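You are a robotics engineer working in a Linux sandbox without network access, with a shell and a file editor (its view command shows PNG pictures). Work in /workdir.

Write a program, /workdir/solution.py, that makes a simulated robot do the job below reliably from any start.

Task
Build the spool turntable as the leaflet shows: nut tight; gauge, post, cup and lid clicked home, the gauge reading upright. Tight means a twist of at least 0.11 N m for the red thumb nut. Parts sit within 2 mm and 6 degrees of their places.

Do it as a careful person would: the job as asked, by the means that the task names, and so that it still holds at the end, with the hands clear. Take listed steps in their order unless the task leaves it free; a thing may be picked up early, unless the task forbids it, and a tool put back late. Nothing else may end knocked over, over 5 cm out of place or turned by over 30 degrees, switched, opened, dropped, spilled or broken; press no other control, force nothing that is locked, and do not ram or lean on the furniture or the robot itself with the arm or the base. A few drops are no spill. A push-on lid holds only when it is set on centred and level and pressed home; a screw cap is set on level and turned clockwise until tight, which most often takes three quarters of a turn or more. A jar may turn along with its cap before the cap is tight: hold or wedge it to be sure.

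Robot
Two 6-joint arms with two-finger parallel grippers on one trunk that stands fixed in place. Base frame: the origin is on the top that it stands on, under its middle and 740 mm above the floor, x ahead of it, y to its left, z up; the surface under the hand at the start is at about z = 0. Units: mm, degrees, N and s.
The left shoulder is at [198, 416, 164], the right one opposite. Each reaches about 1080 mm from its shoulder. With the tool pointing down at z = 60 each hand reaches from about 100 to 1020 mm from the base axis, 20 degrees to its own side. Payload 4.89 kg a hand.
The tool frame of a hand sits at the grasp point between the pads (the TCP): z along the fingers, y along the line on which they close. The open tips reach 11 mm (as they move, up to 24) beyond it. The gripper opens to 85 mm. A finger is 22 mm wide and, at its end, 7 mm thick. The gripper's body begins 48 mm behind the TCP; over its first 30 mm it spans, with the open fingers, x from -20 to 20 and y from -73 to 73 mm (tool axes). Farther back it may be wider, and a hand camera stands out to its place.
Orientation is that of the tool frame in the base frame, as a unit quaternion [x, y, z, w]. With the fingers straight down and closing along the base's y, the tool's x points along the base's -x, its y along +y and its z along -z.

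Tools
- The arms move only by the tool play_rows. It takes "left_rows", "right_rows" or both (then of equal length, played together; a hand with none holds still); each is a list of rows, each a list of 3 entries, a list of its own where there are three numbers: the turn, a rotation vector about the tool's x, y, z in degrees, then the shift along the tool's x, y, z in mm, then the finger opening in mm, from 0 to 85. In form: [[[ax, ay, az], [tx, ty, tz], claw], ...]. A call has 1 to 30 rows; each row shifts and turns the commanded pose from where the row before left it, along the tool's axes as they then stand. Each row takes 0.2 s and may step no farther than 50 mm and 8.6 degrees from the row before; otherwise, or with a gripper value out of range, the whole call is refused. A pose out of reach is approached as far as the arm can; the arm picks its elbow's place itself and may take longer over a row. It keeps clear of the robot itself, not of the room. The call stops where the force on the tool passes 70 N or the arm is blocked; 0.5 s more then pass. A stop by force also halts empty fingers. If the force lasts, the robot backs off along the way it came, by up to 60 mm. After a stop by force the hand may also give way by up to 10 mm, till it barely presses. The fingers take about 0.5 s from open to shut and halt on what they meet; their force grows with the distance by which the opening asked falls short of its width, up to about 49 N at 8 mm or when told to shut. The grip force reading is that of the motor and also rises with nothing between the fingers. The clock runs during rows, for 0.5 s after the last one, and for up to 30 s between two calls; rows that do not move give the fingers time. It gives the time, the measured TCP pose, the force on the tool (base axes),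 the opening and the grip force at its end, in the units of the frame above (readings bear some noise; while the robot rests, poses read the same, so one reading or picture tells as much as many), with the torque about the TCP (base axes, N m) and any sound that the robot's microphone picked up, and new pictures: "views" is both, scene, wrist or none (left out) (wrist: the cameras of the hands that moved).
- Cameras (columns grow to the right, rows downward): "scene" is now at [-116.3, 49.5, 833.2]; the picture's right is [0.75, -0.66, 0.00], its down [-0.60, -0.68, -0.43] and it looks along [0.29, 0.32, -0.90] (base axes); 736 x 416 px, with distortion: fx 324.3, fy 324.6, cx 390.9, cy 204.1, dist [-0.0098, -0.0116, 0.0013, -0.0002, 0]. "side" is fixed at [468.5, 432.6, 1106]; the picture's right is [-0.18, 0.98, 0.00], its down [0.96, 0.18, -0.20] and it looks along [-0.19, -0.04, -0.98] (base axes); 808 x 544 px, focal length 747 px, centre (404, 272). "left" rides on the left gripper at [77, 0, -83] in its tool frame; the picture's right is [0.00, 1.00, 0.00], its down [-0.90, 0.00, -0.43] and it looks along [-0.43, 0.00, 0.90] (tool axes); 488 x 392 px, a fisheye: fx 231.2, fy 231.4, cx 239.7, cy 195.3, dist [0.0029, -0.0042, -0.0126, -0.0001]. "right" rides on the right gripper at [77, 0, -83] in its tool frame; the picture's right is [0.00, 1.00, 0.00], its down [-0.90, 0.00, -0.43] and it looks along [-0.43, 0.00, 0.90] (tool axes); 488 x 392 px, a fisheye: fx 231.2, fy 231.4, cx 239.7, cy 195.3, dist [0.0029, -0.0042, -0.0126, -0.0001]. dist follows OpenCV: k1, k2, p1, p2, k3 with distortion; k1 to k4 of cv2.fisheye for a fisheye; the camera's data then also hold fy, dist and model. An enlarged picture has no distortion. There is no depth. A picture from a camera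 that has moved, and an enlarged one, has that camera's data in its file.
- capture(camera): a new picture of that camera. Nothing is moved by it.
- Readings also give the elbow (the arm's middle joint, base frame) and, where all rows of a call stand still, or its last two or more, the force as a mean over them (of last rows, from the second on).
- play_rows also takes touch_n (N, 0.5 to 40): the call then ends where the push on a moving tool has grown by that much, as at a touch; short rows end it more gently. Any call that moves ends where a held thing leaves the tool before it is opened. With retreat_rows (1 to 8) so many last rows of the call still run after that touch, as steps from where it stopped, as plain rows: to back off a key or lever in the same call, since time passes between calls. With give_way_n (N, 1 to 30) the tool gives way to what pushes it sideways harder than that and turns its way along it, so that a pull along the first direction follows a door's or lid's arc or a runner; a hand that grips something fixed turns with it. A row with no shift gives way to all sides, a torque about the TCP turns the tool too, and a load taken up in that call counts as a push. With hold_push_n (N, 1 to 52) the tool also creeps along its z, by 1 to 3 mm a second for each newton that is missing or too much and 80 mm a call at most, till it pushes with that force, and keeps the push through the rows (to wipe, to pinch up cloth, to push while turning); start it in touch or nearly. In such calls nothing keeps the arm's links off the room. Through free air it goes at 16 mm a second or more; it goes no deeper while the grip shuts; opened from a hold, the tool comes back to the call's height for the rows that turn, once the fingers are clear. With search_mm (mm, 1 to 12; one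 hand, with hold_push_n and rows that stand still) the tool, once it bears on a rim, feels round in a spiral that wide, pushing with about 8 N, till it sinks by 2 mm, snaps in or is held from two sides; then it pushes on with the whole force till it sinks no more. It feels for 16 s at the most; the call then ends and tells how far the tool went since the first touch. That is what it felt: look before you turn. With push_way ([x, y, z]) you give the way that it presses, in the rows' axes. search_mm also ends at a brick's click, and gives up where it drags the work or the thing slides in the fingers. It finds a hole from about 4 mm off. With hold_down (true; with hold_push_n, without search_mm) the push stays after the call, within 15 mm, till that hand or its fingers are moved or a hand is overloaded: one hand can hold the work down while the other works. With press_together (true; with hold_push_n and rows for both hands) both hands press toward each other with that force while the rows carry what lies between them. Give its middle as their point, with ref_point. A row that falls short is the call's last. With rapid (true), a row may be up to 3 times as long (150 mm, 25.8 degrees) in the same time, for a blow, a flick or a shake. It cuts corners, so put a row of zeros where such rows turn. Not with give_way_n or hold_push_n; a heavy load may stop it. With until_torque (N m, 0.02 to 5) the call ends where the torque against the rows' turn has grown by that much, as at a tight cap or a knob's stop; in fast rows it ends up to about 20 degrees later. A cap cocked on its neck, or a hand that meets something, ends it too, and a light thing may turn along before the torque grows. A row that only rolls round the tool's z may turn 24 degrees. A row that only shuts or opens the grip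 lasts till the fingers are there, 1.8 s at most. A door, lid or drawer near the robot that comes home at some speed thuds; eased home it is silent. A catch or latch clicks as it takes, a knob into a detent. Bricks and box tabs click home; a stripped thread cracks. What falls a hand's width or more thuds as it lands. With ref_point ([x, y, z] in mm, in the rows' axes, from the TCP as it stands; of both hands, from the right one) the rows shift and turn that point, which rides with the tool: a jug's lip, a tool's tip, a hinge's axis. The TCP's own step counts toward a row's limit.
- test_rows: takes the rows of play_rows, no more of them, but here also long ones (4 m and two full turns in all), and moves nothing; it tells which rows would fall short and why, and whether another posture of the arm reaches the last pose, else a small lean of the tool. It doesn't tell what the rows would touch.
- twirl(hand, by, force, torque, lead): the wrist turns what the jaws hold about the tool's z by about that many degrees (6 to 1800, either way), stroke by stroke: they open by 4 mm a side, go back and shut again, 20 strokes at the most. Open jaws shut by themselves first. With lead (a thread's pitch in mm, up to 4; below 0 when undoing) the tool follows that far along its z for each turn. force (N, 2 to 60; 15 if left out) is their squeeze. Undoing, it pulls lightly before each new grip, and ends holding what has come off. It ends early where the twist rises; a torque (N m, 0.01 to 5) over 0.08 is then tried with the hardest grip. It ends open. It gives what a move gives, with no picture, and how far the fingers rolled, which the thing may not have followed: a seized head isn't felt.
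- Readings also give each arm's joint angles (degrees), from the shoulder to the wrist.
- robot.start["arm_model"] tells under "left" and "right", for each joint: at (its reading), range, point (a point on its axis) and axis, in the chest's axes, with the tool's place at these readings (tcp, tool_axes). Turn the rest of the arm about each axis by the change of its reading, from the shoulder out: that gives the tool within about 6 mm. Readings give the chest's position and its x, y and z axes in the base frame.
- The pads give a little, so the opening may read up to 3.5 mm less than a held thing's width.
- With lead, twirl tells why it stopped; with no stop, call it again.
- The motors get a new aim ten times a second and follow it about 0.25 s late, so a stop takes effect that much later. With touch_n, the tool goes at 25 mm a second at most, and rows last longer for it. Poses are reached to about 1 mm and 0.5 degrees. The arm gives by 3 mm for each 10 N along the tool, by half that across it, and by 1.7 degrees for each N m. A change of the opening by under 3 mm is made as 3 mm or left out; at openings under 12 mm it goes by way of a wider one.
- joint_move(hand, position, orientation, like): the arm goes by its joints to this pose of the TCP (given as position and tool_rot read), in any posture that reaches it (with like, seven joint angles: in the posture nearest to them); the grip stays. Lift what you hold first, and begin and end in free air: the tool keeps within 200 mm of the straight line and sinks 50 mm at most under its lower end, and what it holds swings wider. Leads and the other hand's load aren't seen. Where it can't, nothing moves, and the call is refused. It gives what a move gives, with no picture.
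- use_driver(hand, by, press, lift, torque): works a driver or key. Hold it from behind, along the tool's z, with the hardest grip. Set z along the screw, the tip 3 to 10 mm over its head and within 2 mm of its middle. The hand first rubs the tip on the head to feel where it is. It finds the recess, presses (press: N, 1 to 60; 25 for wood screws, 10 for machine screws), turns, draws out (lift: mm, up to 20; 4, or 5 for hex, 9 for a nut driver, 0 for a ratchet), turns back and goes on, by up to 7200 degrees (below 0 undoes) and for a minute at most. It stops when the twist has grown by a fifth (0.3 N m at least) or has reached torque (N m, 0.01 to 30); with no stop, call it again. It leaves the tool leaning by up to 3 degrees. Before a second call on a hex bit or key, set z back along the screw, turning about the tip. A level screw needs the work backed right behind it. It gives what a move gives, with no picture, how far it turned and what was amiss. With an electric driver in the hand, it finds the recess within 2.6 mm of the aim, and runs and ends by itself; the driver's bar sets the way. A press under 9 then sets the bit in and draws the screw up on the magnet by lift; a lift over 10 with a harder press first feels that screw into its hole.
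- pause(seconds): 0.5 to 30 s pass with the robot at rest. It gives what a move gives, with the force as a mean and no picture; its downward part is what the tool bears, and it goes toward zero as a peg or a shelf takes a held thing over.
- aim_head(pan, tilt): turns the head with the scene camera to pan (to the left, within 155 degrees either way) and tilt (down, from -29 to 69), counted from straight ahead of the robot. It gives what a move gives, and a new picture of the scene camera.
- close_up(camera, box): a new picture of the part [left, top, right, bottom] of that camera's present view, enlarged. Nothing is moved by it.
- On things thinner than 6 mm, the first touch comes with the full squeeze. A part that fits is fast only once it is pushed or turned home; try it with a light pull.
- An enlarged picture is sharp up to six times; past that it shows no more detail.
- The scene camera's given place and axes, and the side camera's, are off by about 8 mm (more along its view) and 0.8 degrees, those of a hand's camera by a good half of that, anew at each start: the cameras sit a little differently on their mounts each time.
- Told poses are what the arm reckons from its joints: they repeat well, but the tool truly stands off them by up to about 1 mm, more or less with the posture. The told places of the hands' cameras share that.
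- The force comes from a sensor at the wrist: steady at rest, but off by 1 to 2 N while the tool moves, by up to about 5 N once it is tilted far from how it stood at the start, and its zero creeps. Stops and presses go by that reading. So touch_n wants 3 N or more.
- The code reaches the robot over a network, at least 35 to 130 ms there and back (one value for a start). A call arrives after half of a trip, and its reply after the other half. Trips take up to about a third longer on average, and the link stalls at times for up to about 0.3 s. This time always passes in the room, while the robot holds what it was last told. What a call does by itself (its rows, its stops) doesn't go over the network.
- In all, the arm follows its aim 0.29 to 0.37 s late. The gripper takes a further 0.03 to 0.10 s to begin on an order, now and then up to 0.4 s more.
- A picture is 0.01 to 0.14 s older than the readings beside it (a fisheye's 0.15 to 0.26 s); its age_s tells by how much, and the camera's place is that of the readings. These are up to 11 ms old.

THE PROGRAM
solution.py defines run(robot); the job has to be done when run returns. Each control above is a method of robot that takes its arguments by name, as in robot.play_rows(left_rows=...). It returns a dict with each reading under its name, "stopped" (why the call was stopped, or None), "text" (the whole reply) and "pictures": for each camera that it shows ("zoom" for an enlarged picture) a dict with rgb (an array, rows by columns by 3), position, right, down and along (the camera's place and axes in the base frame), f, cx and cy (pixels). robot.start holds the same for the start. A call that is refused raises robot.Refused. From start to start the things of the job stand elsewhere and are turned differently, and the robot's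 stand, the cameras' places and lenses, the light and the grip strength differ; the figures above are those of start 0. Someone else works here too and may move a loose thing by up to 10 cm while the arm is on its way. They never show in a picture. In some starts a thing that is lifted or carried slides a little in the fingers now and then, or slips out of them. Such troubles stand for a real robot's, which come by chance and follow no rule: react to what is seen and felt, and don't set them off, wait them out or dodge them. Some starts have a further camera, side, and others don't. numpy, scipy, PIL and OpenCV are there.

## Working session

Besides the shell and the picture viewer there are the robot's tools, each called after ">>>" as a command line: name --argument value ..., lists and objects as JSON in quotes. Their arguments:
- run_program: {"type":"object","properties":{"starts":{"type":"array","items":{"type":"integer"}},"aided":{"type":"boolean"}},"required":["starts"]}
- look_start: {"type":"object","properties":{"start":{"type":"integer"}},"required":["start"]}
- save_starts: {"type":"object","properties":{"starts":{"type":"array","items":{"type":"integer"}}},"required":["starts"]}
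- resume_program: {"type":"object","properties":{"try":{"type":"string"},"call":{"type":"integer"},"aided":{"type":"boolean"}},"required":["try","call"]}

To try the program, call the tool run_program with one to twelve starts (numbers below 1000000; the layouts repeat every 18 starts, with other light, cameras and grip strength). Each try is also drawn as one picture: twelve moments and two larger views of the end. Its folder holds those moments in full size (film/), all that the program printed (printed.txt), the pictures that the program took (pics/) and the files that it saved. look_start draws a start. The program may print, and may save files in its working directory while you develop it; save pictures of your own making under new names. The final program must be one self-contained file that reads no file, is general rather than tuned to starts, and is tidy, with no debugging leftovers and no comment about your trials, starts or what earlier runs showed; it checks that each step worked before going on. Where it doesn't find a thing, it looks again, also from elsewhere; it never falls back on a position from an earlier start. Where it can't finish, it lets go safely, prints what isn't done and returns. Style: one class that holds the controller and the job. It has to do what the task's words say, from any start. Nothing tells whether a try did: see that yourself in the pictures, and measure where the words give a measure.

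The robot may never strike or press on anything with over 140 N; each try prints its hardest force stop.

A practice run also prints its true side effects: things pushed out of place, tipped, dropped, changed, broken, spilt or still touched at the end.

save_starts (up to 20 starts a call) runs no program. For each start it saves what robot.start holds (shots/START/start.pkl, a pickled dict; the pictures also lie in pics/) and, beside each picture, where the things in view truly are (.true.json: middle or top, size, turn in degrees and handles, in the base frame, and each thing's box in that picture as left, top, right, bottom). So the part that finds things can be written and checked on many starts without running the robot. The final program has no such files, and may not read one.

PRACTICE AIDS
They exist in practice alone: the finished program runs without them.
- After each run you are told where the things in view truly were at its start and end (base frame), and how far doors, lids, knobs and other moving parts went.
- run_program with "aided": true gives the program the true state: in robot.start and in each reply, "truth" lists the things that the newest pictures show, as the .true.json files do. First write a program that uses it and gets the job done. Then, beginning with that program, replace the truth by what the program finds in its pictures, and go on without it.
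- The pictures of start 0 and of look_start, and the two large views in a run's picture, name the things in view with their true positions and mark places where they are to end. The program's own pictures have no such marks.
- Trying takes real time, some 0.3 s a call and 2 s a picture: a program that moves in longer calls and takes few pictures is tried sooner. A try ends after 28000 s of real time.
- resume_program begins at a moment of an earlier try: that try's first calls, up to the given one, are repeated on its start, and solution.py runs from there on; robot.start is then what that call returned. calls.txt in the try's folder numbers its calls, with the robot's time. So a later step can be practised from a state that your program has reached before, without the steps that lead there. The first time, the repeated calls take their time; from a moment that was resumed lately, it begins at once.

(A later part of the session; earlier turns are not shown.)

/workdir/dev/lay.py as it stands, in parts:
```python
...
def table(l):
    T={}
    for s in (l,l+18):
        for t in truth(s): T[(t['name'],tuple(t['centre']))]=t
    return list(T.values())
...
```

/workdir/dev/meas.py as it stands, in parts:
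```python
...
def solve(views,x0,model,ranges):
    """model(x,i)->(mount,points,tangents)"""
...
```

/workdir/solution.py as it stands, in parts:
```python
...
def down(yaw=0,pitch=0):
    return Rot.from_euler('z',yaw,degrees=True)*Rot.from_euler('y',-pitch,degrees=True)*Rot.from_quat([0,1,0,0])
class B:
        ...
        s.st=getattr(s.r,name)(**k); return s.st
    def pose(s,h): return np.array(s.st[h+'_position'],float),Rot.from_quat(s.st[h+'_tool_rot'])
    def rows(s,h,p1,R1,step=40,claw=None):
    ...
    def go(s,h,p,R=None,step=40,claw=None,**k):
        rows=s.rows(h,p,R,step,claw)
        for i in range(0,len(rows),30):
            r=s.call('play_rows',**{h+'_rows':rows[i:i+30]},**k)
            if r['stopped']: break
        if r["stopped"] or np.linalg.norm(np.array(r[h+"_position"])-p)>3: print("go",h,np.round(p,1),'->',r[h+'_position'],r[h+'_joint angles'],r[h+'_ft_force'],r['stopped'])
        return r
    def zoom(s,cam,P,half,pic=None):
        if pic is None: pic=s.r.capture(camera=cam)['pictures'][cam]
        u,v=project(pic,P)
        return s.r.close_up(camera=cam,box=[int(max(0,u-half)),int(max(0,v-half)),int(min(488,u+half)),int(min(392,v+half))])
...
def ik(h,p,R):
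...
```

```bash
mkdir -p /workdir/dev && cd /workdir/dev && cat > p1_geometry.py <<'E'
"""Builds the spool turntable with both arms, guided by the two hand cameras.

Every thing is modelled as a few drums and slabs. The models are matched to the
edges in the pictures to find where things are, and the same models keep the
hands clear of them. Lengths are in mm, angles in degrees, forces in N.
"""

from itertools import product
from math import acos, asin, atan2, cos, degrees, hypot, radians, sin
from types import SimpleNamespace as Record

import cv2
import numpy as np
from scipy.spatial.transform import Rotation

UP = np.array([0.0, 0.0, 1.0])

# --------------------------------------------------------------------------- the kit


def drum(radius, bottom, top, bevel=0.0, bore=0.0, funnel=0.0, at=(0.0, 0.0)):
    """An upright cylinder with a bevelled top edge and, maybe, a funnelled bore."""
    return Record(radius=radius, bottom=bottom, top=top, bevel=bevel, bore=bore,
                  funnel=funnel, at=np.array(at, float))


def slab(length, width, bottom, top, corner=0.0):
    """A plate with rounded corners, centred on the thing's origin."""
    return Record(half=np.array([length, width]) / 2, bottom=bottom, top=top, corner=corner)


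def shape(colour, drums=(), plate=None, grip=None, repeat=0):
    """grip: width between the fingers, and their lowest height over the thing's foot.
    repeat: the turn after which it looks the same again; 0 for a round thing."""
    reach = np.linalg.norm(plate.half) if plate and not drums else max(
        [np.linalg.norm(d.at) + d.radius for d in drums] + [max(plate.half) if plate else 0])
    top = max([d.top for d in drums] + [plate.top if plate else 0])
    return Record(colour=colour, drums=drums, plate=plate, grip=grip, repeat=repeat,
                  reach=reach, top=top)


STUD, GAUGE_RING, SOCKET = (-25.0, 0.0), (76.0, -36.0), (82.0, 38.5)
POD_RINGS = [(-91.0, -50.0), (-91.0, 50.0)]
POCKETS = [(36 * cos(radians(a)), 36 * sin(radians(a))) for a in range(0, 360, 60)]
TRAY_SEATS = list(product((-46.0, 0.0, 46.0), (-23.0, 23.0)))

SHAPES = {
    "leaflet": shape("white", plate=slab(297, 420, -150, 0), repeat=360),
    "base": shape("dark", [drum(5, 12, 51.2, 1, at=STUD), drum(3, 51.2, 62, 1.2, at=STUD),
                           drum(24.4, 12, 19.2, 0, 21.25, 1.2, GAUGE_RING),
                           drum(12, 12, 30, 0, 8.2, 1.2, SOCKET)]
                  + [drum(16.6, 12, 24, 0, 13.35, 1.2, at) for at in POD_RINGS],
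                  slab(220, 140, 0, 12, 10), (10, 36), 360),
    "tray": shape("dark", [drum(10, 5, 9, at=at) for at in TRAY_SEATS],
                  slab(140, 90, 0, 5, 6), repeat=180),
    "spool": shape("dark", [drum(50, 41, 44, 0, 26, 2), drum(46.5, 3, 41), drum(50, 0, 3)],
                   grip=(26, 18)),
    "platter": shape("blue", [drum(54.7, 0, 5), drum(25.4, 5, 19, 2, 5.2)], grip=(50.8, 6.5)),
    "race": shape("white", [drum(50, 0, 3), drum(15, 3, 14, 0, 5.2)], grip=(30, 4.5)),
    "cage": shape("orange", [drum(50, 0, 6), drum(20, 6, 14.5, 0, 15.4)]
                  + [drum(0, 6, 6, 0, 8.3, at=at) for at in POCKETS], grip=(40, 7.3), repeat=60),
    "gauge": shape("white", [drum(21, 0, 17.2, 1)], slab(32, 22, 17.2, 17.2), (42, 8.7), 360),
    "pod": shape("white", [drum(13, 0, 40, 1.2)], grip=(26, 19)),
    "cup": shape("yellow", [drum(15, 0, 21.3, 0, 11.3, 1.1)], grip=(30, 4)),
    "lid": shape("teal", [drum(15, 0, 14.3)], grip=(30, 3)),
    "felt": shape("pink", [drum(11, 0, 18, 1)], grip=(22, 9.7)),
    "nut": shape("red", [drum(11, 0, 13, 0, 3)], grip=(22, 2.5)),
    "post": shape("white", [drum(8, 0, 38), drum(5, 38, 47, 1.2)], grip=(16, 21)),
    "ball": shape("white", [drum(7, 2, 16, 3)], grip=(16, 5)),
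}
BALL_RADIUS = 8.0
LEAFLET_SLOPE = 50.0

# Colours as log(red / green), log(blue / green) and log(green), less those of the mat.
COLOURS = {
    "mat": (0, 0, -0.1), "white": (0.24, 0.11, 0.42), "dark": (0.23, 0.16, -0.7),
    "orange": (0.82, -0.45, -0.26), "blue": (-0.22, 0.65, -0.26), "pink": (0.62, 0.25, -0.04),
    "red": (1.05, 0.05, -0.5), "yellow": (0.42, -0.9, 0.15), "teal": (-0.55, 0.12, 0.1),
    "green": (-0.6, -0.6, -0.5),
}

# --------------------------------------------------------------------------- the robot

SIDES = {"left": 1.0, "right": -1.0}
CAMERA_AT = np.array([77.0, 0.0, -83.0])
CAMERA_AXES = Rotation.from_euler("xyz", [-25.52, 0, 90], degrees=True).as_matrix()
MAST = np.array([-160.0, 0.0, 250.0])


def turn(vector):
    """The rotation matrix of a rotation vector in degrees."""
    return cv2.Rodrigues(np.radians(np.asarray(vector, float)))[0]


def turn_between(first, second):
    """The rotation vector from one orientation to another, in the axes of the first."""
    return Rotation.from_matrix(first.T @ second).as_rotvec(degrees=True)


def wrap(angle, period=360):
    return (angle + period / 2) % period - period / 2


def heading(rot):
    """The turn of a thing about the vertical."""
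    return degrees(atan2(-rot[0, 1], rot[1, 1]))


def stance(yaw, pitch=0.0):
    """The tool pointing down with its camera on the -x side, tipped by pitch (below 0:
    toward the camera's side) and then turned by yaw."""
    return turn([0, 0, yaw]) @ turn([0, 180 - pitch, 0])


def pitch_of(rot):
    return degrees(asin(np.clip(-rot[2, 0], -1, 1)))


def tip_length(opening):
    """How far the fingertips reach beyond the TCP."""
    return float(np.interp(opening, [0, 16, 30, 42, 50, 70, 85],
                           [24.3, 24.4, 23.7, 22.4, 21.0, 16.4, 11.2]))


def hand_points(opening):
    """Points on the outside of the fingers, the gripper and its camera, in tool axes."""
    inner, tip = opening / 2, tip_length(opening)
    points = []
    for back, thick in ((0, 7.3), (8, 7.3), (17, 8), (27, 15), (37, 24), (50, 34)):
        points += [(x, side * y, tip - back) for x in (-11, -5.5, 0, 5.5, 11)
                   for y in (inner, inner + thick) for side in (-1, 1)]
    points += [(x, y, z) for x in (-22, 22) for y in (-74, -37, 0, 37, 74) for z in (-48, -80)]
    points += [(46 * cos(a), 46 * sin(a), z) for a in np.arange(6) * np.pi / 3
               for z in (-90, -150, -210, -290)]
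    points += [CAMERA_AT + corner for corner in product((-22, 22), repeat=3)]
    return np.array(points, float)


def off_line(point, first, second):
    """The distance of a point from the line between two others."""
    way = second - first
    along = min(1.0, max(0.0, (point - first) @ way / (way @ way)))
    return float(np.linalg.norm(point - first - along * way))


def wrist_roll(hand, pos, rot):
    """The last joint's angle at this tool pose; None if the arm can't take the pose
    with its elbow up and clear of the robot."""
    side, along = SIDES[hand], rot[:, 2]
    foot = np.array([60.0, 420.0 * side, 0.0])
    hub = foot + 164 * UP
    wrist = pos - 242 * along - hub
    out = hypot(wrist[0], wrist[1])
    if out < 150:
        return None
    swing = atan2(wrist[1], wrist[0]) + side * asin(134 / out)
    ahead = np.array([cos(swing), sin(swing), 0])
    aside = side * np.array([sin(swing), -cos(swing), 0])
    if abs(swing) > radians(167) or abs(along @ aside) > 0.82:
        return None
    link = ahead * -(along @ UP) + UP * (along @ ahead)
    link /= np.linalg.norm(link)
    span = wrist - 100 * link - 134 * aside
    bend = (span @ span - 425 ** 2 - 392 ** 2) / (2 * 425 * 392)
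    if not cos(radians(157.5)) < bend < cos(radians(10)):
        return None
    lean = atan2(span @ ahead, span[2]) - atan2(392 * sin(acos(bend)), 425 + 392 * bend)
    elbow = hub + 425 * (sin(lean) * ahead + cos(lean) * UP)
    shoulder, upper_end = hub + 138 * aside, elbow + 138 * aside
    camera, body = pos + rot @ CAMERA_AT, pos - 90 * along
    other = foot * [1, -1, 1]
    roll = degrees(atan2(np.cross(link, rot[:, 0]) @ along, -link @ rot[:, 0]))
    margins = [
        168 - abs(roll),
        off_line(camera, foot, hub) - 105,
        min(off_line(camera, hub, shoulder), off_line(camera, shoulder, upper_end)) - 114,
        off_line(camera, elbow, hub + span) - 112,
        min(off_line(body, hub, shoulder), off_line(body, shoulder, upper_end)) - 146,
        off_line(MAST, shoulder, upper_end) - 228,
        hypot(*(upper_end - MAST)[:2]) - 185,
        off_line(camera, other, other + 200 * UP) - 108,
        min(off_line(body + k * rot[:, 1], other, other + 200 * UP) - least
            for k, least in ((-50, 128), (0, 133), (50, 128))),
    ]
    return roll if min(margins) > 0 else None


# --------------------------------------------------------------------------- solids


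def thing(kind, pos, rot=None):
    """A thing of the kit at a place; `on` is the thing that carries it, if any."""
    return Record(kind=kind, shape=SHAPES[kind], pos=np.array(pos, float),
                  rot=np.eye(3) if rot is None else rot, on=None)


def move_together(things, shift, spin):
    """Turns the things about the first one's origin, then shifts them."""
    pivot = things[0].pos.copy()
    for each in things:
        each.pos = pivot + spin @ (each.pos - pivot) + shift
        each.rot = spin @ each.rot


def gaps(item, points):
    """The distances of points from a thing; below 0 inside it."""
    local = (points - item.pos) @ item.rot
    solids = [(np.linalg.norm(local[..., :2] - d.at, axis=-1) - d.radius, d)
              for d in item.shape.drums if d.radius]
    plate = item.shape.plate
    if plate:
        edge = np.abs(local[..., :2]) - plate.half + plate.corner
        solids.append((np.linalg.norm(np.maximum(edge, 0), axis=-1)
                       + np.minimum(edge.max(-1), 0) - plate.corner, plate))
    nearest = np.inf
    for beside, solid in solids:
        over = np.maximum(local[..., 2] - solid.top, solid.bottom - local[..., 2])
        outside = np.hypot(np.maximum(beside, 0), np.maximum(over, 0))
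        nearest = np.minimum(nearest, outside + np.minimum(np.maximum(beside, over), 0))
    return nearest


def ring(at, radius, height, step):
    """Points round a level circle, with their tangents."""
    angle = np.linspace(0, 2 * np.pi, max(12, int(2 * np.pi * radius / step)), endpoint=False)
    c, s = np.cos(angle), np.sin(angle)
    return np.c_[at[0] + radius * c, at[1] + radius * s, 0 * c + height], np.c_[-s, c, 0 * c]


def line(first, second, step):
    """Points along a straight edge, short of its ends, with their tangents."""
    first, second = np.array(first, float), np.array(second, float)
    length = np.linalg.norm(second - first)
    count = max(1, int(length / step))
    points = first + (np.arange(count)[:, None] + 0.5) / count * (second - first)
    return points, np.tile((second - first) / length, (count, 1))


def edges(item, eye, step):
    """Points and tangents of the rims and outlines that a thing may show to an eye."""
    eye = (eye - item.pos) @ item.rot
    found = []
    if item.kind == "ball":
        points, tangents = ring((0, 0), BALL_RADIUS, 0, step / 2)
        facing = Rotation.align_vectors([eye - BALL_RADIUS * UP], [UP])[0]
        found.append((facing.apply(points) + BALL_RADIUS * UP, facing.apply(tangents)))
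    for d in item.shape.drums if item.kind != "ball" else ():
        rims = {(d.radius - d.bevel, d.top), (d.radius, d.top - d.bevel), (d.radius, d.bottom),
                (d.bore + d.funnel, d.top), (d.bore, d.top - d.funnel)}
        found += [ring(d.at, radius, height, step) for radius, height in sorted(rims) if radius]
        way = eye[:2] - d.at
        if d.top - d.bottom > 4 and np.linalg.norm(way) > d.radius + 1:
            for sign in (-1, 1):
                angle = atan2(way[1], way[0]) + sign * acos(d.radius / np.linalg.norm(way))
                x, y = d.at + d.radius * np.array([cos(angle), sin(angle)])
                found.append(line((x, y, d.bottom), (x, y, d.top - d.bevel), step / 2))
    plate = item.shape.plate
    if plate:
        for axis, sign in product((0, 1), (-1, 1)):
            ends = np.zeros((2, 3))
            ends[:, axis] = sign * plate.half[axis]
            ends[:, 1 - axis] = np.array([-1, 1]) * (plate.half[1 - axis] - plate.corner)
            found.append(line(*(ends + plate.top * UP), step))
            if plate.bottom == 0 and sign * eye[axis] > plate.half[axis]:
                found.append(line(*ends, step))
    points, tangents = (np.vstack(each) for each in zip(*found))
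    return points @ item.rot.T + item.pos, tangents @ item.rot.T


def behind_box(points, eye, low, high):
    """Which points an upright box hides from an eye."""
    way = eye - points + 1e-9
    first, second = (np.array(low) - points) / way, (np.array(high) - points) / way
    enter, leave = np.minimum(first, second).max(1), np.maximum(first, second).min(1)
    return np.maximum(enter, 0) < np.minimum(leave, 1)


def behind(item, points, eye):
    """Which points a thing hides from an eye."""
    points, eye = (points - item.pos) @ item.rot, (eye - item.pos) @ item.rot
    way = eye - points + 1e-9
    hidden = np.zeros(len(points), bool)
    for d in item.shape.drums:
        if d.radius:
            ends = (np.array([[d.bottom + 0.1], [d.top - d.bevel - 0.1]]) - points[:, 2]) / way[:, 2]
            enter, leave = np.maximum(ends.min(0), 0), np.minimum(ends.max(0), 1)
            start, run = points[:, :2] - d.at, way[:, :2]
            closest = np.clip(-(start * run).sum(1) / (run * run).sum(1), enter, leave)
            near, far = (np.linalg.norm(start + t[:, None] * run, axis=1) for t in (closest, leave))
            hidden |= (enter < leave) & (near < d.radius - 0.1) & (far > d.bore + d.funnel)
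    plate = item.shape.plate
    if plate and plate.top > plate.bottom:
        hidden |= behind_box(points, eye, (*(1 - plate.half), plate.bottom),
                             (*(plate.half - 1), plate.top - 0.5))
    return hidden


def behind_hand(view, points):
    """Which points the hand hides from its own camera."""
    points, eye = (points - view.pos) @ view.rot, (view.eye - view.pos) @ view.rot
    inner, tip = view.opening / 2, tip_length(view.opening)
    hidden = behind_box(points, eye, (-40, -75, -200), (28, 75, -42))
    for flip in ([1, 1, 1], [1, -1, 1]):
        for low, high in (((-12, inner - 1, -48), (12, inner + 9, tip + 1)),
                          ((-15, inner - 1, -48), (15, inner + 26, tip - 22)),
                          ((-20, 3, -60), (20, inner + 45, tip - 40))):
            hidden |= behind_box(points * flip, eye * flip, low, high)
    return hidden


# --------------------------------------------------------------------------- pictures


def mount_view(view, mount):
    """Places a view's camera, given its mount's offset (shift, then turn) on the hand."""
    view.eye = view.pos + view.rot @ (CAMERA_AT + mount[:3])
    view.axes = view.rot @ CAMERA_AXES @ turn(mount[3:])


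def project(view, points):
    """The pixels of points in a view."""
    local = (points - view.eye) @ view.axes
    if view.dist is None:
        return local[..., :2] / np.maximum(local[..., 2:], 1) * view.focal + view.centre
    aside = np.maximum(np.linalg.norm(local[..., :2], axis=-1, keepdims=True), 1e-9)
    angle = np.minimum(np.arctan2(aside, local[..., 2:]), 1.5)
    bent = angle * np.polyval([*view.dist[::-1], 1], angle ** 2)
    return local[..., :2] / aside * bent * view.focal + view.centre


def in_picture(view, pixels, border=3):
    height, width = view.rgb.shape[:2]
    return ((pixels > border) & (pixels < [width - 1 - border, height - 1 - border])).all(-1)


def sample(image, pixels, interpolation=cv2.INTER_LINEAR):
    """An image's values at a grid of pixels; 0 outside."""
    return cv2.remap(image, pixels.astype(np.float32), None, interpolation)


def edge_field(view):
    """For each pixel: how clearly an edge runs there, and its doubled direction."""
    if view.field is None:
        dx, dy = (cv2.Sobel(view.soft, -1, *order) / 8 for order in ((1, 0), (0, 1)))
        xx, yy, xy = (dx * dx).sum(2), (dy * dy).sum(2), (dx * dy).sum(2)
        view.noise = float(np.sqrt(np.percentile(xx + yy, 30))) + 0.003
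        view.field = np.dstack([xx - yy, 2 * xy]) / (xx + yy + (5 * view.noise) ** 2)[..., None]
    return view.field


def edge_agreement(view, pixels, normals, blur):
    """How well each row of pixels lies on edges with these normals: 0 by chance, 1 at best."""
    field = sample(cv2.GaussianBlur(edge_field(view), (0, 0), blur), pixels)
    doubled = np.c_[normals[:, 0] ** 2 - normals[:, 1] ** 2, 2 * normals.prod(1)]
    return field.reshape(len(pixels), -1) @ doubled.astype(np.float32).ravel() / len(normals)


def nearest_edges(view, pixels, normals, span):
    """The offsets along the normals to the strongest edges nearby, and which were found."""
    edge_field(view)
    offsets = np.arange(-span - 1, span + 1.01, 0.5)
    across = pixels[:, None] + normals[:, None] * offsets[:, None]
    along = normals[:, None, ::-1] * [-1, 1]
    profile = sum(sample(view.soft, across + k * along, cv2.INTER_CUBIC) for k in (-1.2, 0, 1.2)) / 3
    slope = np.linalg.norm(profile[:, 2:] - profile[:, :-2], axis=2)
    peak = np.clip(slope.argmax(1), 1, slope.shape[1] - 2)
    before, at, after = (slope[np.arange(len(peak)), peak + k] for k in (-1, 0, 1))
    exact = offsets[peak + 1] + 0.25 * (before - after) / np.minimum(before - 2 * at + after, -1e-6)
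    return exact, (at >= before) & (at >= after) & (at > 3 * view.noise)


def robust_step(slopes, misses, scale, stiffness):
    """The change of the unknowns that best removes the misses, with outliers played down."""
    step = np.zeros(slopes.shape[1])
    for _ in range(6):
        weighted = slopes.T / (1 + ((misses - slopes @ step) / scale) ** 2)
        step = np.linalg.solve(weighted @ slopes + np.diag(stiffness), weighted @ misses)
    return step


def colour_map(view):
    """For each pixel, the index of the nearest of the known colours."""
    if view.colours is None:
        red, green, blue = cv2.split(np.log(view.soft ** 2 + 8))
        tint = np.dstack([red - green, blue - green, green])
        mat = (tint[..., 0] < -0.08) & (tint[..., 1] < 0.02) & (tint[..., :2].sum(2) < -0.2)
        tint -= np.median(tint[mat], axis=0) if mat.mean() > 0.02 else (-0.23, -0.14, 4.9)
        apart = [(((tint - colour) * (1, 1, 0.25)) ** 2).sum(2) for colour in COLOURS.values()]
        view.colours = np.argmin(apart, axis=0)
    return view.colours


def colour_mask(view, colour):
    return (colour_map(view) == list(COLOURS).index(colour)).astype(np.float32)
E
cat > p2_core.py <<'E'


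# --------------------------------------------------------------------------- the job

ON_TABLE = np.eye(6)[[0, 1]]
ON_TABLE_TURNING = np.eye(6)[[0, 1, 5]]
IN_SPACE = np.eye(6)[[0, 1, 2]]
PARKING = {"left": ((-333.0, 695.0, 330.0), 145.0), "right": ((360.0, -230.0, 330.0), 20.0)}


class TurntableBuilder:
    """Looks, moves and builds. A step that goes wrong raises RuntimeError."""

    def __init__(self, robot):
        self.robot = robot
        self.state = robot.start
        self.lens = {hand: robot.start["pictures"][hand] for hand in SIDES}
        self.mount = {hand: np.zeros(6) for hand in SIDES}
        self.table = {hand: 0.0 for hand in SIDES}
        self.opening = {hand: 85.0 for hand in SIDES}
        self.aim = {hand: self.pose(hand) for hand in SIDES}
        self.calibrated = set()
        self.things = []
        self.held = None

    # ----------------------------------------------------------------------- moving

    def call(self, name, **arguments):
        self.state = getattr(self.robot, name)(**arguments)
        return self.state

    def pose(self, hand):
        """The tool's measured place, with heights counted from the table, and its axes."""
        return (np.array(self.state[hand + "_position"]) - self.table[hand] * UP,
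                Rotation.from_quat(self.state[hand + "_tool_rot"]).as_matrix())

    def rows(self, hand, path):
        """The rows that lead from the commanded pose through a list of poses."""
        poses = [self.aim[hand]] + path
        return [[turn_between(rot, next_rot).tolist(), ((next_pos - pos) @ rot).tolist(),
                 float(self.opening[hand])]
                for (pos, rot), (next_pos, next_rot) in zip(poses, poses[1:])]

    def play(self, hand, path, pace=40.0, rest=0, **options):
        """Moves through the poses at up to `pace` a row, then stands for `rest` rows.
        Returns why the robot stopped early, if it did."""
        poses, steps = [self.aim[hand]] + list(path), []
        for (pos, rot), (next_pos, next_rot) in zip(poses, poses[1:]):
            spin = turn_between(rot, next_rot)
            count = int(max(np.linalg.norm(next_pos - pos) / pace, np.linalg.norm(spin) / 8)) + 1
            steps += [(pos + (next_pos - pos) * k / count, rot @ turn(spin * k / count))
                      for k in range(1, count + 1)]
        steps += [poses[-1]] * rest
        for first in range(0, len(steps), 30):
            part = steps[first:first + 30]
            reply = self.call("play_rows", **{hand + "_rows": self.rows(hand, part)}, **options)
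            self.aim[hand] = self.pose(hand) if reply["stopped"] else part[-1]
            if reply["stopped"]:
                return reply["stopped"]
        return None

    def glide(self, hand, path, pace=40.0):
        """Moves through free air and makes sure that the hand arrives."""
        goal_pos, goal_rot = path[-1]
        for _ in range(3):
            stopped = self.play(hand, path, pace, rest=2)
            if stopped:
                raise RuntimeError(f"the {hand} hand was stopped: {stopped}")
            pos, rot = self.pose(hand)
            if (np.linalg.norm(pos - goal_pos) < 1.5
                    and np.linalg.norm(turn_between(rot, goal_rot)) < 0.9):
                return
            self.aim[hand] = pos, rot
            if np.linalg.norm(pos - goal_pos) > 25:
                break
            path = path[-1:]
        raise RuntimeError(f"the {hand} hand fell short")

    def set_fingers(self, hand, opening):
        self.opening[hand] = float(np.clip(opening, 0, 85))
        self.play(hand, [], rest=3)
        return self.state[hand + "_width"]

    def room(self, points, ignore=()):
        """The distances of points from the table and the things on it."""
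        nearest = points[..., 2]
        for item in self.things:
            if not any(item is other for other in ignore):
                nearest = np.minimum(nearest, gaps(item, points))
        return nearest

    def carried_points(self, hand):
        """Points on the hand and under what it holds, in tool axes."""
        points = [hand_points(self.opening[hand]), hand_points(self.state[hand + "_width"])]
        if self.held and self.held.hand == hand:
            reach = self.held.part.shape.reach
            under = np.vstack([ring((0, 0), radius, 0, 8)[0] for radius in np.arange(reach, 0, -9)])
            points.append(under @ self.held.rot.T + self.held.pos)
        return np.vstack(points)

    def routes(self, hand, pos, rot, lowest):
        """Paths to a pose, the low and direct ones first: up, across in a bow, down."""
        start, start_rot = self.aim[hand]
        way = pos - start
        aside = np.cross(UP, way) / max(hypot(way[0], way[1]), 60)
        yaw, swing = heading(start_rot), wrap(heading(rot) - heading(start_rot))
        pitch, tipping = pitch_of(start_rot), pitch_of(rot) - pitch_of(start_rot)
        floor = min(start[2], pos[2])
        levels = [max(lowest, floor) + rise for rise in (0, 12, 25, 45, 70, 110, 170)]
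        bows = (0, 35, -35, 75, -75, 130, -130, 220, -220)
        swings = (swing, swing - np.copysign(360, swing))
        for level, bow, swing in sorted(product(levels, bows, swings),
                                        key=lambda way: 2 * way[0] + abs(way[1]) + abs(way[2])):
            first, last = (np.array([*end[:2], max(end[2], level)]) for end in (start, pos))
            count = min(24, max(2, int(np.linalg.norm(way) / 24 + abs(bow) / 15 + abs(swing) / 20)))
            yield [(first + (last - first) * t + aside * bow * 4 * t * (1 - t),
                    stance(yaw + swing * t, pitch + tipping * t))
                   for t in np.linspace(0, 1, count + 1)]

    def travel(self, hand, pos, rot, opening=None, lowest=0.0):
        """Takes the hand to a pose by a way that is in reach and clear of all things."""
        if opening is not None:
            self.opening[hand] = float(opening)
        points, tests = self.carried_points(hand), 0
        ignore = [self.held.part] if self.held else []
        for path in self.routes(hand, pos, rot, lowest):
            rolls = [wrist_roll(hand, *pose) for pose in path[1:]]
            if None in rolls or np.abs(np.diff(rolls)).max() > 90:
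                continue
            swept = np.array([points @ axes.T + place for place, axes in path])
            if self.room(swept, ignore).min() < 8:
                continue
            path.append((pos, rot))
            verdict = self.robot.test_rows(**{hand + "_rows": self.rows(hand, path)})["text"]
            if "fall short" not in verdict:
                return self.glide(hand, path, 30.0 if self.held else 45.0)
            tests += 1
            if tests > 12:
                break
        raise RuntimeError(f"no clear way for the {hand} hand")

    def park(self, hand):
        place, yaw = PARKING[hand]
        if np.linalg.norm(self.aim[hand][0] - place) > 5:
            if hand == "left" and self.aim[hand][0][1] < 700:
                self.travel(hand, np.array([250.0, 820.0, 300.0]), stance(65), lowest=200)
            self.travel(hand, np.array(place), stance(yaw), lowest=200)

    def bring_in(self, hand):
        """Gets the other arm out of the way and this one over the work."""
        self.park("right" if hand == "left" else "left")
        if np.linalg.norm(self.aim[hand][0] - PARKING[hand][0]) < 5:
            place, yaw = ((250, 820, 280), 65) if hand == "left" else ((330, 60, 280), 45)
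            self.travel(hand, np.array(place, float), stance(yaw))

    # ----------------------------------------------------------------------- seeing

    def look(self, hand, at=None, radius=0.0):
        """A picture of the hand's camera; enlarged round a point if one is given."""
        pos, rot = self.pose(hand)
        lens = self.lens[hand]
        view = Record(hand=hand, pos=pos, rot=rot, opening=self.state[hand + "_width"],
                      focal=np.array([lens["f"], lens["fy"]]), dist=lens["dist"],
                      centre=np.array([lens["cx"], lens["cy"]]), field=None, colours=None)
        mount_view(view, self.mount[hand])
        if at is None:
            picture = self.robot.capture(camera=hand)["pictures"][hand]
        else:
            size = np.array(lens["rgb"].shape[1::-1])
            half = int(np.clip(1.1 * lens["f"] * radius / np.linalg.norm(at - view.eye), 44, 150))
            middle = np.clip(project(view, at), half, size - half).astype(int)
            box = [*(middle - half).tolist(), *(middle + half).tolist()]
            picture = self.robot.close_up(camera=hand, box=box)["pictures"]["zoom"]
            view.focal, view.dist = np.array([picture["f"]] * 2), None
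            view.centre = np.array([picture["cx"], picture["cy"]])
        axes = np.array([picture[name] for name in ("right", "down", "along")]).T
        view.rot = Rotation.from_matrix(axes @ CAMERA_AXES.T).as_matrix()
        view.rgb = np.asarray(picture["rgb"])
        view.soft = np.sqrt(cv2.GaussianBlur(view.rgb.astype(np.float32), (0, 0), 0.8) + 4)
        mount_view(view, self.mount[hand])
        if self.held and self.held.hand == hand:
            self.held.part.pos = pos + view.rot @ self.held.pos
            self.held.part.rot = view.rot @ self.held.rot
        return view

    def in_sight(self, view, points, subjects):
        """Which points are in the picture and hidden by nothing that is known."""
        seen = in_picture(view, project(view, points)) & ~behind_hand(view, points)
        others = [item for item in self.things if not any(item is each for each in subjects)]
        for item in subjects + others:
            seen &= ~behind(item, points, view.eye)
        return seen

    def outline(self, view, subjects, ways):
        """The subjects' visible edge points, their pixels and normals, and how the pixels
        move as the subjects move in each of the ways (a shift and a turn each)."""
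        step = max(1.5, max(item.shape.reach for item in subjects) / 22)
        points, tangents = (np.vstack(each) for each in
                            zip(*(edges(item, view.eye, step) for item in subjects)))
        seen = self.in_sight(view, points, subjects)
        points, tangents = points[seen], tangents[seen]
        pixels = project(view, points)
        along = project(view, points + 0.1 * tangents) - pixels
        normals = along[:, ::-1] * [-1, 1] / (np.linalg.norm(along, axis=1, keepdims=True) + 1e-9)
        moves = [way[:3] + np.cross(np.radians(way[3:]), points - subjects[0].pos) for way in ways]
        slopes = np.dstack([10 * (project(view, points + 0.1 * move) - pixels) for move in moves])
        return points, pixels, normals, slopes

    def match(self, view, subjects, ways, spans):
        """Moves the subjects together, in the given ways and by up to their spans, to
        where their edges lie on the picture's. Returns how well they do, from 0 to 1."""
        spans = np.array(spans, float)

        def apply(amounts):
            change = amounts @ ways
            move_together(subjects, change[:3], turn(change[3:]))

        scale = view.focal[0] / np.linalg.norm(subjects[0].pos - view.eye)
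        fine = max(0.8, 0.2 * scale)
        blur = np.inf
        while blur > fine:
            points, pixels, normals, slopes = self.outline(view, subjects, ways)
            if len(points) < 12:
                return 0.0
            rates = np.sqrt((slopes ** 2).sum(1).mean(0))
            blur = max(fine, min(0.6 * blur, (np.prod(2 * spans * rates) / 6000) ** (1 / len(ways))))
            counts = np.minimum(np.ceil(spans * rates / blur), 60).astype(int)
            grid = np.stack(np.meshgrid(*(np.arange(-n, n + 1) * span / n for n, span
                                          in zip(counts, spans))), -1).reshape(-1, len(ways))
            few = slice(None, None, len(points) // 160 + 1)
            shifted = pixels[few] + (slopes[few] @ grid.T.astype(np.float32)).transpose(2, 0, 1)
            apply(grid[edge_agreement(view, shifted, normals[few], blur).argmax()])
            spans = np.minimum(spans, 2.5 * blur / rates)
        for span in (2.5 * fine, 2 * fine, 1.6 * fine):
            points, pixels, normals, slopes = self.outline(view, subjects, ways)
            if len(points) < 12:
                return 0.0
            misses, found = nearest_edges(view, pixels, normals, span)
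            across = np.einsum("ni,nik->nk", normals, slopes)
            apply(robust_step(across[found], misses[found], 0.6 * fine, 0.2 * rates ** 2))
        view.seen = (points[found], (pixels + normals * misses[:, None])[found], normals[found])
        return float(edge_agreement(view, pixels[None], normals, fine)[0])

    def colour_share(self, view, item):
        """The share of a thing's upper faces that shows the thing's colour."""
        if item.shape.drums and item.kind not in ("base", "tray"):
            points = np.vstack([ring(d.at, radius, d.top + 0.2, 3)[0] for d in item.shape.drums
                                for radius in np.arange(d.radius - 2, d.bore + 1, -2.5)])
        else:
            plate = item.shape.plate
            spread = np.array(list(product(np.linspace(-0.9, 0.9, 12), repeat=2)))
            points = np.c_[spread * plate.half, np.full(len(spread), plate.top + 0.2)]
        points = points @ item.rot.T + item.pos
        points = points[self.in_sight(view, points, [item])]
        if len(points) < 5:
            return 0.0
        return float(sample(colour_mask(view, item.shape.colour), project(view, points)[None]).mean())

    def group(self, carrier):
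        """A thing and all that it carries."""
        return [carrier] + [item for item in self.things if item.on is carrier]
E
cat > build.sh <<'E'
#!/bin/bash
# usage: build.sh [tail files]
cd /workdir/dev; cat p[0-9]_*.py > /workdir/dev/sol.py; cat sol.py "$@" > /workdir/solution.py; python3 -m py_compile /workdir/solution.py
E
chmod +x build.sh
cat > t_rec.py <<'E'


import pickle, copy, time
np.set_printoptions(precision=2, suppress=True, linewidth=200)
VIEWS = []
_look = TurntableBuilder.look
def look(self, hand, at=None, radius=0.0):
    v = _look(self, hand, at, radius)
    VIEWS.append(dict(hand=hand, pos=v.pos.copy(), rot=v.rot, opening=v.opening, focal=v.focal, dist=v.dist, centre=v.centre,
                      png=cv2.imencode('.png', v.rgb)[1], mount=self.mount[hand].copy(), table=self.table[hand], at=None if at is None else np.array(at), tag=getattr(self, 'tag', ''), t=self.state['time_s'],
                      things=[(t.kind, t.pos.copy(), t.rot.copy(), t.on.kind if t.on else None, bool(self.held and self.held.part is t)) for t in self.things]))
    return v
TurntableBuilder.look = look
def dump():
    pickle.dump(VIEWS, open('views.pkl', 'wb'))
E
cat > t_survey.py <<'E'

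def run(robot):
    b = TurntableBuilder(robot)
    try:
        b.park('right')
        for p, yaw in (((330, 720, 270), 0), ((130, 760, 270), 30), ((390, 450, 300), 0)):
            b.travel('left', np.array(p, float), stance(yaw), lowest=270); b.look('left')
        b.bring_in('right')
        for p, yaw in (((130, 130, 270), 0), ((380, 130, 270), 0), ((330, 300, 230), 50)):
            b.travel('right', np.array(p, float), stance(yaw), lowest=230); b.look('right')
    finally:
        dump()
E
./build.sh t_rec.py t_survey.py; python3 - <<'E'
import sys; sys.path.insert(0,'/workdir/dev')
import sol, base, numpy as np
for h,p,y,pi in [('left',(330,720,270),0,0),('left',(88,546,35),50,-45),('right',(300,440,80),30,10),('left',(390,450,300),0,0),('right',(60,285,30),90,0),('left',(130,760,270),30,0),('right',(330,300,230),50,0)]:
    R=sol.stance(y,pi); print(abs(R-base.down(y,pi).as_matrix()).max().round(6),sol.heading(R),sol.pitch_of(R),sol.wrist_roll(h,np.array(p,float),R),[q.round(1) for b,f,q in base.ik(h,p,base.down(y,pi)) if not b and f>0])
E
```

```text
0.0 -0.0 7.016709298534876e-15 -67.40328650666864 [array([-67.4, -14.5,   0. , 113.8,  99.3,  90. , -67.4])]
0.0 50.0 -44.99999999999999 -29.895819324448663 [array([-89.1,  -6.5,   0. , 150.9, 106.6, 116.5, -29.9])]
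0.0 29.999999999999996 9.999999999999996 -37.007560490633885 [array([ 67.4,  60.1,   0. ,  40.4, 108.5,  96.1,  37. ])]
0.0 -0.0 7.016709298534876e-15 -29.0475238360744 [array([-29. , -26.4,   0. , 116.8,  90.4,  90. , -29. ])]
0.0 90.0 7.016709298534876e-15 10.956923152567088 [array([ 79. ,  39.2,   0. ,  85.2, 124.4,  90. , -11. ])]
0.0 29.999999999999996 7.016709298534876e-15 -71.07352478807887 [array([-101.1,  -23.5,    0. ,  119.6,   96.1,   90. ,  -71.1])]
0.0 50.0 7.016709298534876e-15 -9.408283689305305 [array([59.4, 38.7,  0. , 54.7, 93.4, 90. ,  9.4])]
```

>>> run_program --starts '[3,4,10,11,16,17]'

```text
start 3: the program ran to its end; ended at 45 s after 27 calls; force stops 0; side effects: none; picture: runs/016_start3/film.png
truly, at the start (base frame, mm): turntable base middle [298.0, 423.0, 31.0], turned -91.0 degrees; race disc middle [241.0, 625.0, 7.0], turned -103.0 degrees; ball cage middle [169.0, 762.0, 7.0], turned -101.0 degrees; spool platter middle [189.0, 225.0, 10.0], turned -107.0 degrees; sample spool middle [523.0, 111.0, 22.0], turned -56.0 degrees; steel ball middle [387.0, 694.0, 13.0], turned -84.0 degrees; steel ball middle [393.0, 648.0, 13.0], turned -84.0 degrees; steel ball middle [398.0, 602.0, 13.0], turned -84.0 degrees; steel ball middle [433.0, 699.0, 13.0], turned -84.0 degrees; steel ball middle [438.0, 653.0, 13.0], turned -84.0 degrees; steel ball middle [443.0, 607.0, 13.0], turned -84.0 degrees; felt plug middle [476.0, 223.0, 9.0], turned -75.0 degrees; desiccant pod middle [276.0, 811.0, 20.0], turned -96.0 degrees; desiccant pod middle [581.0, 754.0, 20.0], turned -64.0 degrees; red thumb nut middle [163.0, 118.0, 7.0], turned -58.0 degrees; wiper post middle [360.0, 247.0, 24.0], turned -122.0 degrees
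truly, at the end (base frame, mm): turntable base middle [298.0, 423.0, 31.0], turned -91.0 degrees; race disc middle [241.0, 625.0, 7.0], turned -103.0 degrees; ball cage middle [169.0, 762.0, 7.0], turned -101.0 degrees; spool platter middle [189.0, 225.0, 10.0], turned -107.0 degrees; sample spool middle [523.0, 111.0, 22.0], turned -56.0 degrees; steel ball middle [387.0, 694.0, 13.0], turned -84.0 degrees; steel ball middle [393.0, 648.0, 13.0], turned -84.0 degrees; steel ball middle [398.0, 602.0, 13.0], turned -84.0 degrees; steel ball middle [433.0, 699.0, 13.0], turned -84.0 degrees; steel ball middle [438.0, 653.0, 13.0], turned -84.0 degrees; steel ball middle [443.0, 607.0, 13.0], turned -84.0 degrees; felt plug middle [476.0, 223.0, 9.0], turned -75.0 degrees; desiccant pod middle [276.0, 811.0, 20.0], turned -96.0 degrees; desiccant pod middle [581.0, 754.0, 20.0], turned -64.0 degrees; red thumb nut middle [163.0, 118.0, 7.0], turned -58.0 degrees; wiper post middle [360.0, 247.0, 24.0], turned -122.0 degrees

start 4: the program ran to its end; ended at 45 s after 27 calls; force stops 0; side effects: none; picture: runs/016_start4/film.png
truly, at the start (base frame, mm): turntable base middle [210.0, 419.0, 31.0], turned -92.0 degrees; race disc middle [72.0, 627.0, 7.0], turned -119.0 degrees; ball cage middle [123.0, 778.0, 7.0], turned -77.0 degrees; spool platter middle [188.0, 217.0, 10.0], turned -89.0 degrees; sample spool middle [403.0, 112.0, 22.0], turned -128.0 degrees; steel ball middle [301.0, 713.0, 13.0], turned -90.0 degrees; steel ball middle [300.0, 667.0, 13.0], turned -90.0 degrees; steel ball middle [300.0, 621.0, 13.0], turned -90.0 degrees; steel ball middle [347.0, 713.0, 13.0], turned -90.0 degrees; steel ball middle [346.0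, 667.0, 13.0], turned -90.0 degrees; steel ball middle [346.0, 621.0, 13.0], turned -90.0 degrees; felt plug middle [294.0, 166.0, 9.0], turned -103.0 degrees; desiccant pod middle [240.0, 707.0, 20.0], turned -63.0 degrees; desiccant pod middle [411.0, 717.0, 20.0], turned -78.0 degrees; red thumb nut middle [9.0, 235.0, 7.0], turned -92.0 degrees; wiper post middle [296.0, 268.0, 24.0], turned -69.0 degrees
truly, at the end (base frame, mm): turntable base middle [210.0, 419.0, 31.0], turned -92.0 degrees; race disc middle [72.0, 627.0, 7.0], turned -119.0 degrees; ball cage middle [123.0, 778.0, 7.0], turned -77.0 degrees; spool platter middle [188.0, 217.0, 10.0], turned -89.0 degrees; sample spool middle [403.0, 112.0, 22.0], turned -128.0 degrees; steel ball middle [301.0, 713.0, 13.0], turned -90.0 degrees; steel ball middle [300.0, 667.0, 13.0], turned -90.0 degrees; steel ball middle [300.0, 621.0, 13.0], turned -90.0 degrees; steel ball middle [347.0, 713.0, 13.0], turned -90.0 degrees; steel ball middle [346.0, 667.0, 13.0], turned -90.0 degrees; steel ball middle [346.0, 621.0, 13.0], turned -90.0 degrees; felt plug middle [294.0, 166.0, 9.0], turned -103.0 degrees; desiccant pod middle [240.0, 707.0, 20.0], turned -63.0 degrees; desiccant pod middle [411.0, 717.0, 20.0], turned -78.0 degrees; red thumb nut middle [9.0, 235.0, 7.0], turned -92.0 degrees; wiper post middle [296.0, 268.0, 24.0], turned -69.0 degrees

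start 10: the program ran to its end; ended at 44 s after 27 calls; force stops 0; side effects: none; picture: runs/016_start10/film.png
truly, at the start (base frame, mm): turntable base middle [303.0, 426.0, 31.0], turned -97.0 degrees; race disc middle [211.0, 620.0, 7.0], turned -92.0 degrees; ball cage middle [213.0, 780.0, 7.0], turned -98.0 degrees; spool platter middle [266.0, 234.0, 10.0], turned -94.0 degrees; sample spool middle [471.0, 110.0, 22.0], turned -102.0 degrees; steel ball middle [400.0, 702.0, 13.0], turned -100.0 degrees; steel ball middle [391.0, 656.0, 13.0], turned -100.0 degrees; steel ball middle [383.0, 611.0, 13.0], turned -100.0 degrees; steel ball middle [445.0, 694.0, 13.0], turned -100.0 degrees; steel ball middle [437.0, 648.0, 13.0], turned -100.0 degrees; steel ball middle [428.0, 603.0, 13.0], turned -100.0 degrees; felt plug middle [367.0, 271.0, 9.0], turned -95.0 degrees; desiccant pod middle [409.0, 821.0, 20.0], turned -107.0 degrees; desiccant pod middle [506.0, 718.0, 20.0], turned -122.0 degrees; red thumb nut middle [152.0, 129.0, 7.0], turned -82.0 degrees; wiper post middle [414.0, 341.0, 24.0], turned -118.0 degrees
truly, at the end (base frame, mm): turntable base middle [303.0, 426.0, 31.0], turned -97.0 degrees; race disc middle [211.0, 620.0, 7.0], turned -92.0 degrees; ball cage middle [213.0, 780.0, 7.0], turned -98.0 degrees; spool platter middle [266.0, 234.0, 10.0], turned -94.0 degrees; sample spool middle [471.0, 110.0, 22.0], turned -102.0 degrees; steel ball middle [400.0, 702.0, 13.0], turned -100.0 degrees; steel ball middle [391.0, 656.0, 13.0], turned -100.0 degrees; steel ball middle [383.0, 611.0, 13.0], turned -100.0 degrees; steel ball middle [445.0, 694.0, 13.0], turned -100.0 degrees; steel ball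 middle [437.0, 648.0, 13.0], turned -100.0 degrees; steel ball middle [428.0, 603.0, 13.0], turned -100.0 degrees; felt plug middle [367.0, 271.0, 9.0], turned -95.0 degrees; desiccant pod middle [409.0, 821.0, 20.0], turned -107.0 degrees; desiccant pod middle [506.0, 718.0, 20.0], turned -122.0 degrees; red thumb nut middle [152.0, 129.0, 7.0], turned -82.0 degrees; wiper post middle [414.0, 341.0, 24.0], turned -118.0 degrees

start 11: the program ran to its end; ended at 46 s after 27 calls; force stops 0; side effects: none; picture: runs/016_start11/film.png
truly, at the start (base frame, mm): turntable base middle [251.0, 424.0, 31.0], turned -96.0 degrees; race disc middle [88.0, 546.0, 7.0], turned -103.0 degrees; ball cage middle [170.0, 781.0, 7.0], turned -44.0 degrees; spool platter middle [90.0, 280.0, 10.0], turned -85.0 degrees; sample spool middle [376.0, 106.0, 22.0], turned -82.0 degrees; steel ball middle [284.0, 699.0, 13.0], turned -89.0 degrees; steel ball middle [285.0, 653.0, 13.0], turned -89.0 degrees; steel ball middle [285.0, 607.0, 13.0], turned -89.0 degrees; steel ball middle [330.0, 699.0, 13.0], turned -89.0 degrees; steel ball middle [331.0, 653.0, 13.0], turned -89.0 degrees; steel ball middle [331.0, 607.0, 13.0], turned -89.0 degrees; felt plug middle [274.0, 207.0, 9.0], turned -117.0 degrees; desiccant pod middle [197.0, 664.0, 20.0], turned -101.0 degrees; desiccant pod middle [279.0, 785.0, 20.0], turned -105.0 degrees; red thumb nut middle [159.0, 106.0, 7.0], turned -89.0 degrees; wiper post middle [296.0, 272.0, 24.0], turned -107.0 degrees
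truly, at the end (base frame, mm): turntable base middle [251.0, 424.0, 31.0], turned -96.0 degrees; race disc middle [88.0, 546.0, 7.0], turned -103.0 degrees; ball cage middle [170.0, 781.0, 7.0], turned -44.0 degrees; spool platter middle [90.0, 280.0, 10.0], turned -85.0 degrees; sample spool middle [376.0, 106.0, 22.0], turned -82.0 degrees; steel ball middle [284.0, 699.0, 13.0], turned -89.0 degrees; steel ball middle [285.0, 653.0, 13.0], turned -89.0 degrees; steel ball middle [285.0, 607.0, 13.0], turned -89.0 degrees; steel ball middle [330.0, 699.0, 13.0], turned -89.0 degrees; steel ball middle [331.0, 653.0, 13.0], turned -89.0 degrees; steel ball middle [331.0, 607.0, 13.0], turned -89.0 degrees; felt plug middle [274.0, 207.0, 9.0], turned -117.0 degrees; desiccant pod middle [197.0, 664.0, 20.0], turned -101.0 degrees; desiccant pod middle [279.0, 785.0, 20.0], turned -105.0 degrees; red thumb nut middle [159.0, 106.0, 7.0], turned -89.0 degrees; wiper post middle [296.0, 272.0, 24.0], turned -107.0 degrees

start 16: the program ran to its end; ended at 49 s after 29 calls; force stops 0; side effects: none; picture: runs/016_start16/film.png
truly, at the start (base frame, mm): turntable base middle [243.0, 418.0, 31.0], turned -82.0 degrees; race disc middle [66.0, 595.0, 7.0], turned -121.0 degrees; ball cage middle [88.0, 755.0, 7.0], turned -80.0 degrees; spool platter middle [183.0, 224.0, 10.0], turned -94.0 degrees; sample spool middle [419.0, 111.0, 22.0], turned -90.0 degrees; steel ball middle [289.0, 691.0, 13.0], turned -74.0 degrees; steel ball middle [302.0, 647.0, 13.0], turned -74.0 degrees; steel ball middle [315.0, 603.0, 13.0], turned -74.0 degrees; steel ball middle [334.0, 704.0, 13.0], turned -74.0 degrees; steel ball middle [346.0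, 660.0, 13.0], turned -74.0 degrees; steel ball middle [359.0, 616.0, 13.0], turned -74.0 degrees; felt plug middle [302.0, 189.0, 9.0], turned -57.0 degrees; desiccant pod middle [288.0, 798.0, 20.0], turned -110.0 degrees; desiccant pod middle [467.0, 688.0, 20.0], turned -115.0 degrees; red thumb nut middle [3.0, 174.0, 7.0], turned -71.0 degrees; wiper post middle [316.0, 259.0, 24.0], turned -60.0 degrees
truly, at the end (base frame, mm): turntable base middle [243.0, 418.0, 31.0], turned -82.0 degrees; race disc middle [66.0, 595.0, 7.0], turned -121.0 degrees; ball cage middle [88.0, 755.0, 7.0], turned -80.0 degrees; spool platter middle [183.0, 224.0, 10.0], turned -94.0 degrees; sample spool middle [419.0, 111.0, 22.0], turned -90.0 degrees; steel ball middle [289.0, 691.0, 13.0], turned -74.0 degrees; steel ball middle [302.0, 647.0, 13.0], turned -74.0 degrees; steel ball middle [315.0, 603.0, 13.0], turned -74.0 degrees; steel ball middle [334.0, 704.0, 13.0], turned -74.0 degrees; steel ball middle [346.0, 660.0, 13.0], turned -74.0 degrees; steel ball middle [359.0, 616.0, 13.0], turned -74.0 degrees; felt plug middle [302.0, 189.0, 9.0], turned -57.0 degrees; desiccant pod middle [288.0, 798.0, 20.0], turned -110.0 degrees; desiccant pod middle [467.0, 688.0, 20.0], turned -115.0 degrees; red thumb nut middle [3.0, 174.0, 7.0], turned -71.0 degrees; wiper post middle [316.0, 259.0, 24.0], turned -60.0 degrees

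start 17: the program ran to its end; ended at 45 s after 27 calls; force stops 0; side effects: none; picture: runs/016_start17/film.png
truly, at the start (base frame, mm): turntable base middle [311.0, 438.0, 31.0], turned -102.0 degrees; race disc middle [275.0, 630.0, 7.0], turned -90.0 degrees; ball cage middle [139.0, 654.0, 7.0], turned -72.0 degrees; spool platter middle [291.0, 222.0, 10.0], turned -85.0 degrees; sample spool middle [520.0, 126.0, 22.0], turned -93.0 degrees; steel ball middle [372.0, 716.0, 13.0], turned -86.0 degrees; steel ball middle [375.0, 670.0, 13.0], turned -86.0 degrees; steel ball middle [378.0, 624.0, 13.0], turned -86.0 degrees; steel ball middle [417.0, 719.0, 13.0], turned -86.0 degrees; steel ball middle [421.0, 673.0, 13.0], turned -86.0 degrees; steel ball middle [424.0, 627.0, 13.0], turned -86.0 degrees; felt plug middle [466.0, 257.0, 9.0], turned -108.0 degrees; desiccant pod middle [273.0, 727.0, 20.0], turned -119.0 degrees; desiccant pod middle [326.0, 839.0, 20.0], turned -118.0 degrees; red thumb nut middle [229.0, 131.0, 7.0], turned -62.0 degrees; wiper post middle [432.0, 365.0, 24.0], turned -75.0 degrees
truly, at the end (base frame, mm): turntable base middle [311.0, 438.0, 31.0], turned -102.0 degrees; race disc middle [275.0, 630.0, 7.0], turned -90.0 degrees; ball cage middle [139.0, 654.0, 7.0], turned -72.0 degrees; spool platter middle [291.0, 222.0, 10.0], turned -85.0 degrees; sample spool middle [520.0, 126.0, 22.0], turned -93.0 degrees; steel ball middle [372.0, 716.0, 13.0], turned -86.0 degrees; steel ball middle [375.0, 670.0, 13.0], turned -86.0 degrees; steel ball middle [378.0, 624.0, 13.0], turned -86.0 degrees; steel ball middle [417.0, 719.0, 13.0], turned -86.0 degrees; steel ball middle [421.0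, 673.0, 13.0], turned -86.0 degrees; steel ball middle [424.0, 627.0, 13.0], turned -86.0 degrees; felt plug middle [466.0, 257.0, 9.0], turned -108.0 degrees; desiccant pod middle [273.0, 727.0, 20.0], turned -119.0 degrees; desiccant pod middle [326.0, 839.0, 20.0], turned -118.0 degrees; red thumb nut middle [229.0, 131.0, 7.0], turned -62.0 degrees; wiper post middle [432.0, 365.0, 24.0], turned -75.0 degrees
```

```bash
ls /workdir/runs
```

```text
002_start0
003_start0
004_start0
005_start0
006_start0
007_start0
009_start13
010_start0
010_start31
011_start0
012_start0
013_start0
014_start1
015_start0
016_start10
016_start11
016_start16
016_start17
016_start3
016_start4
```

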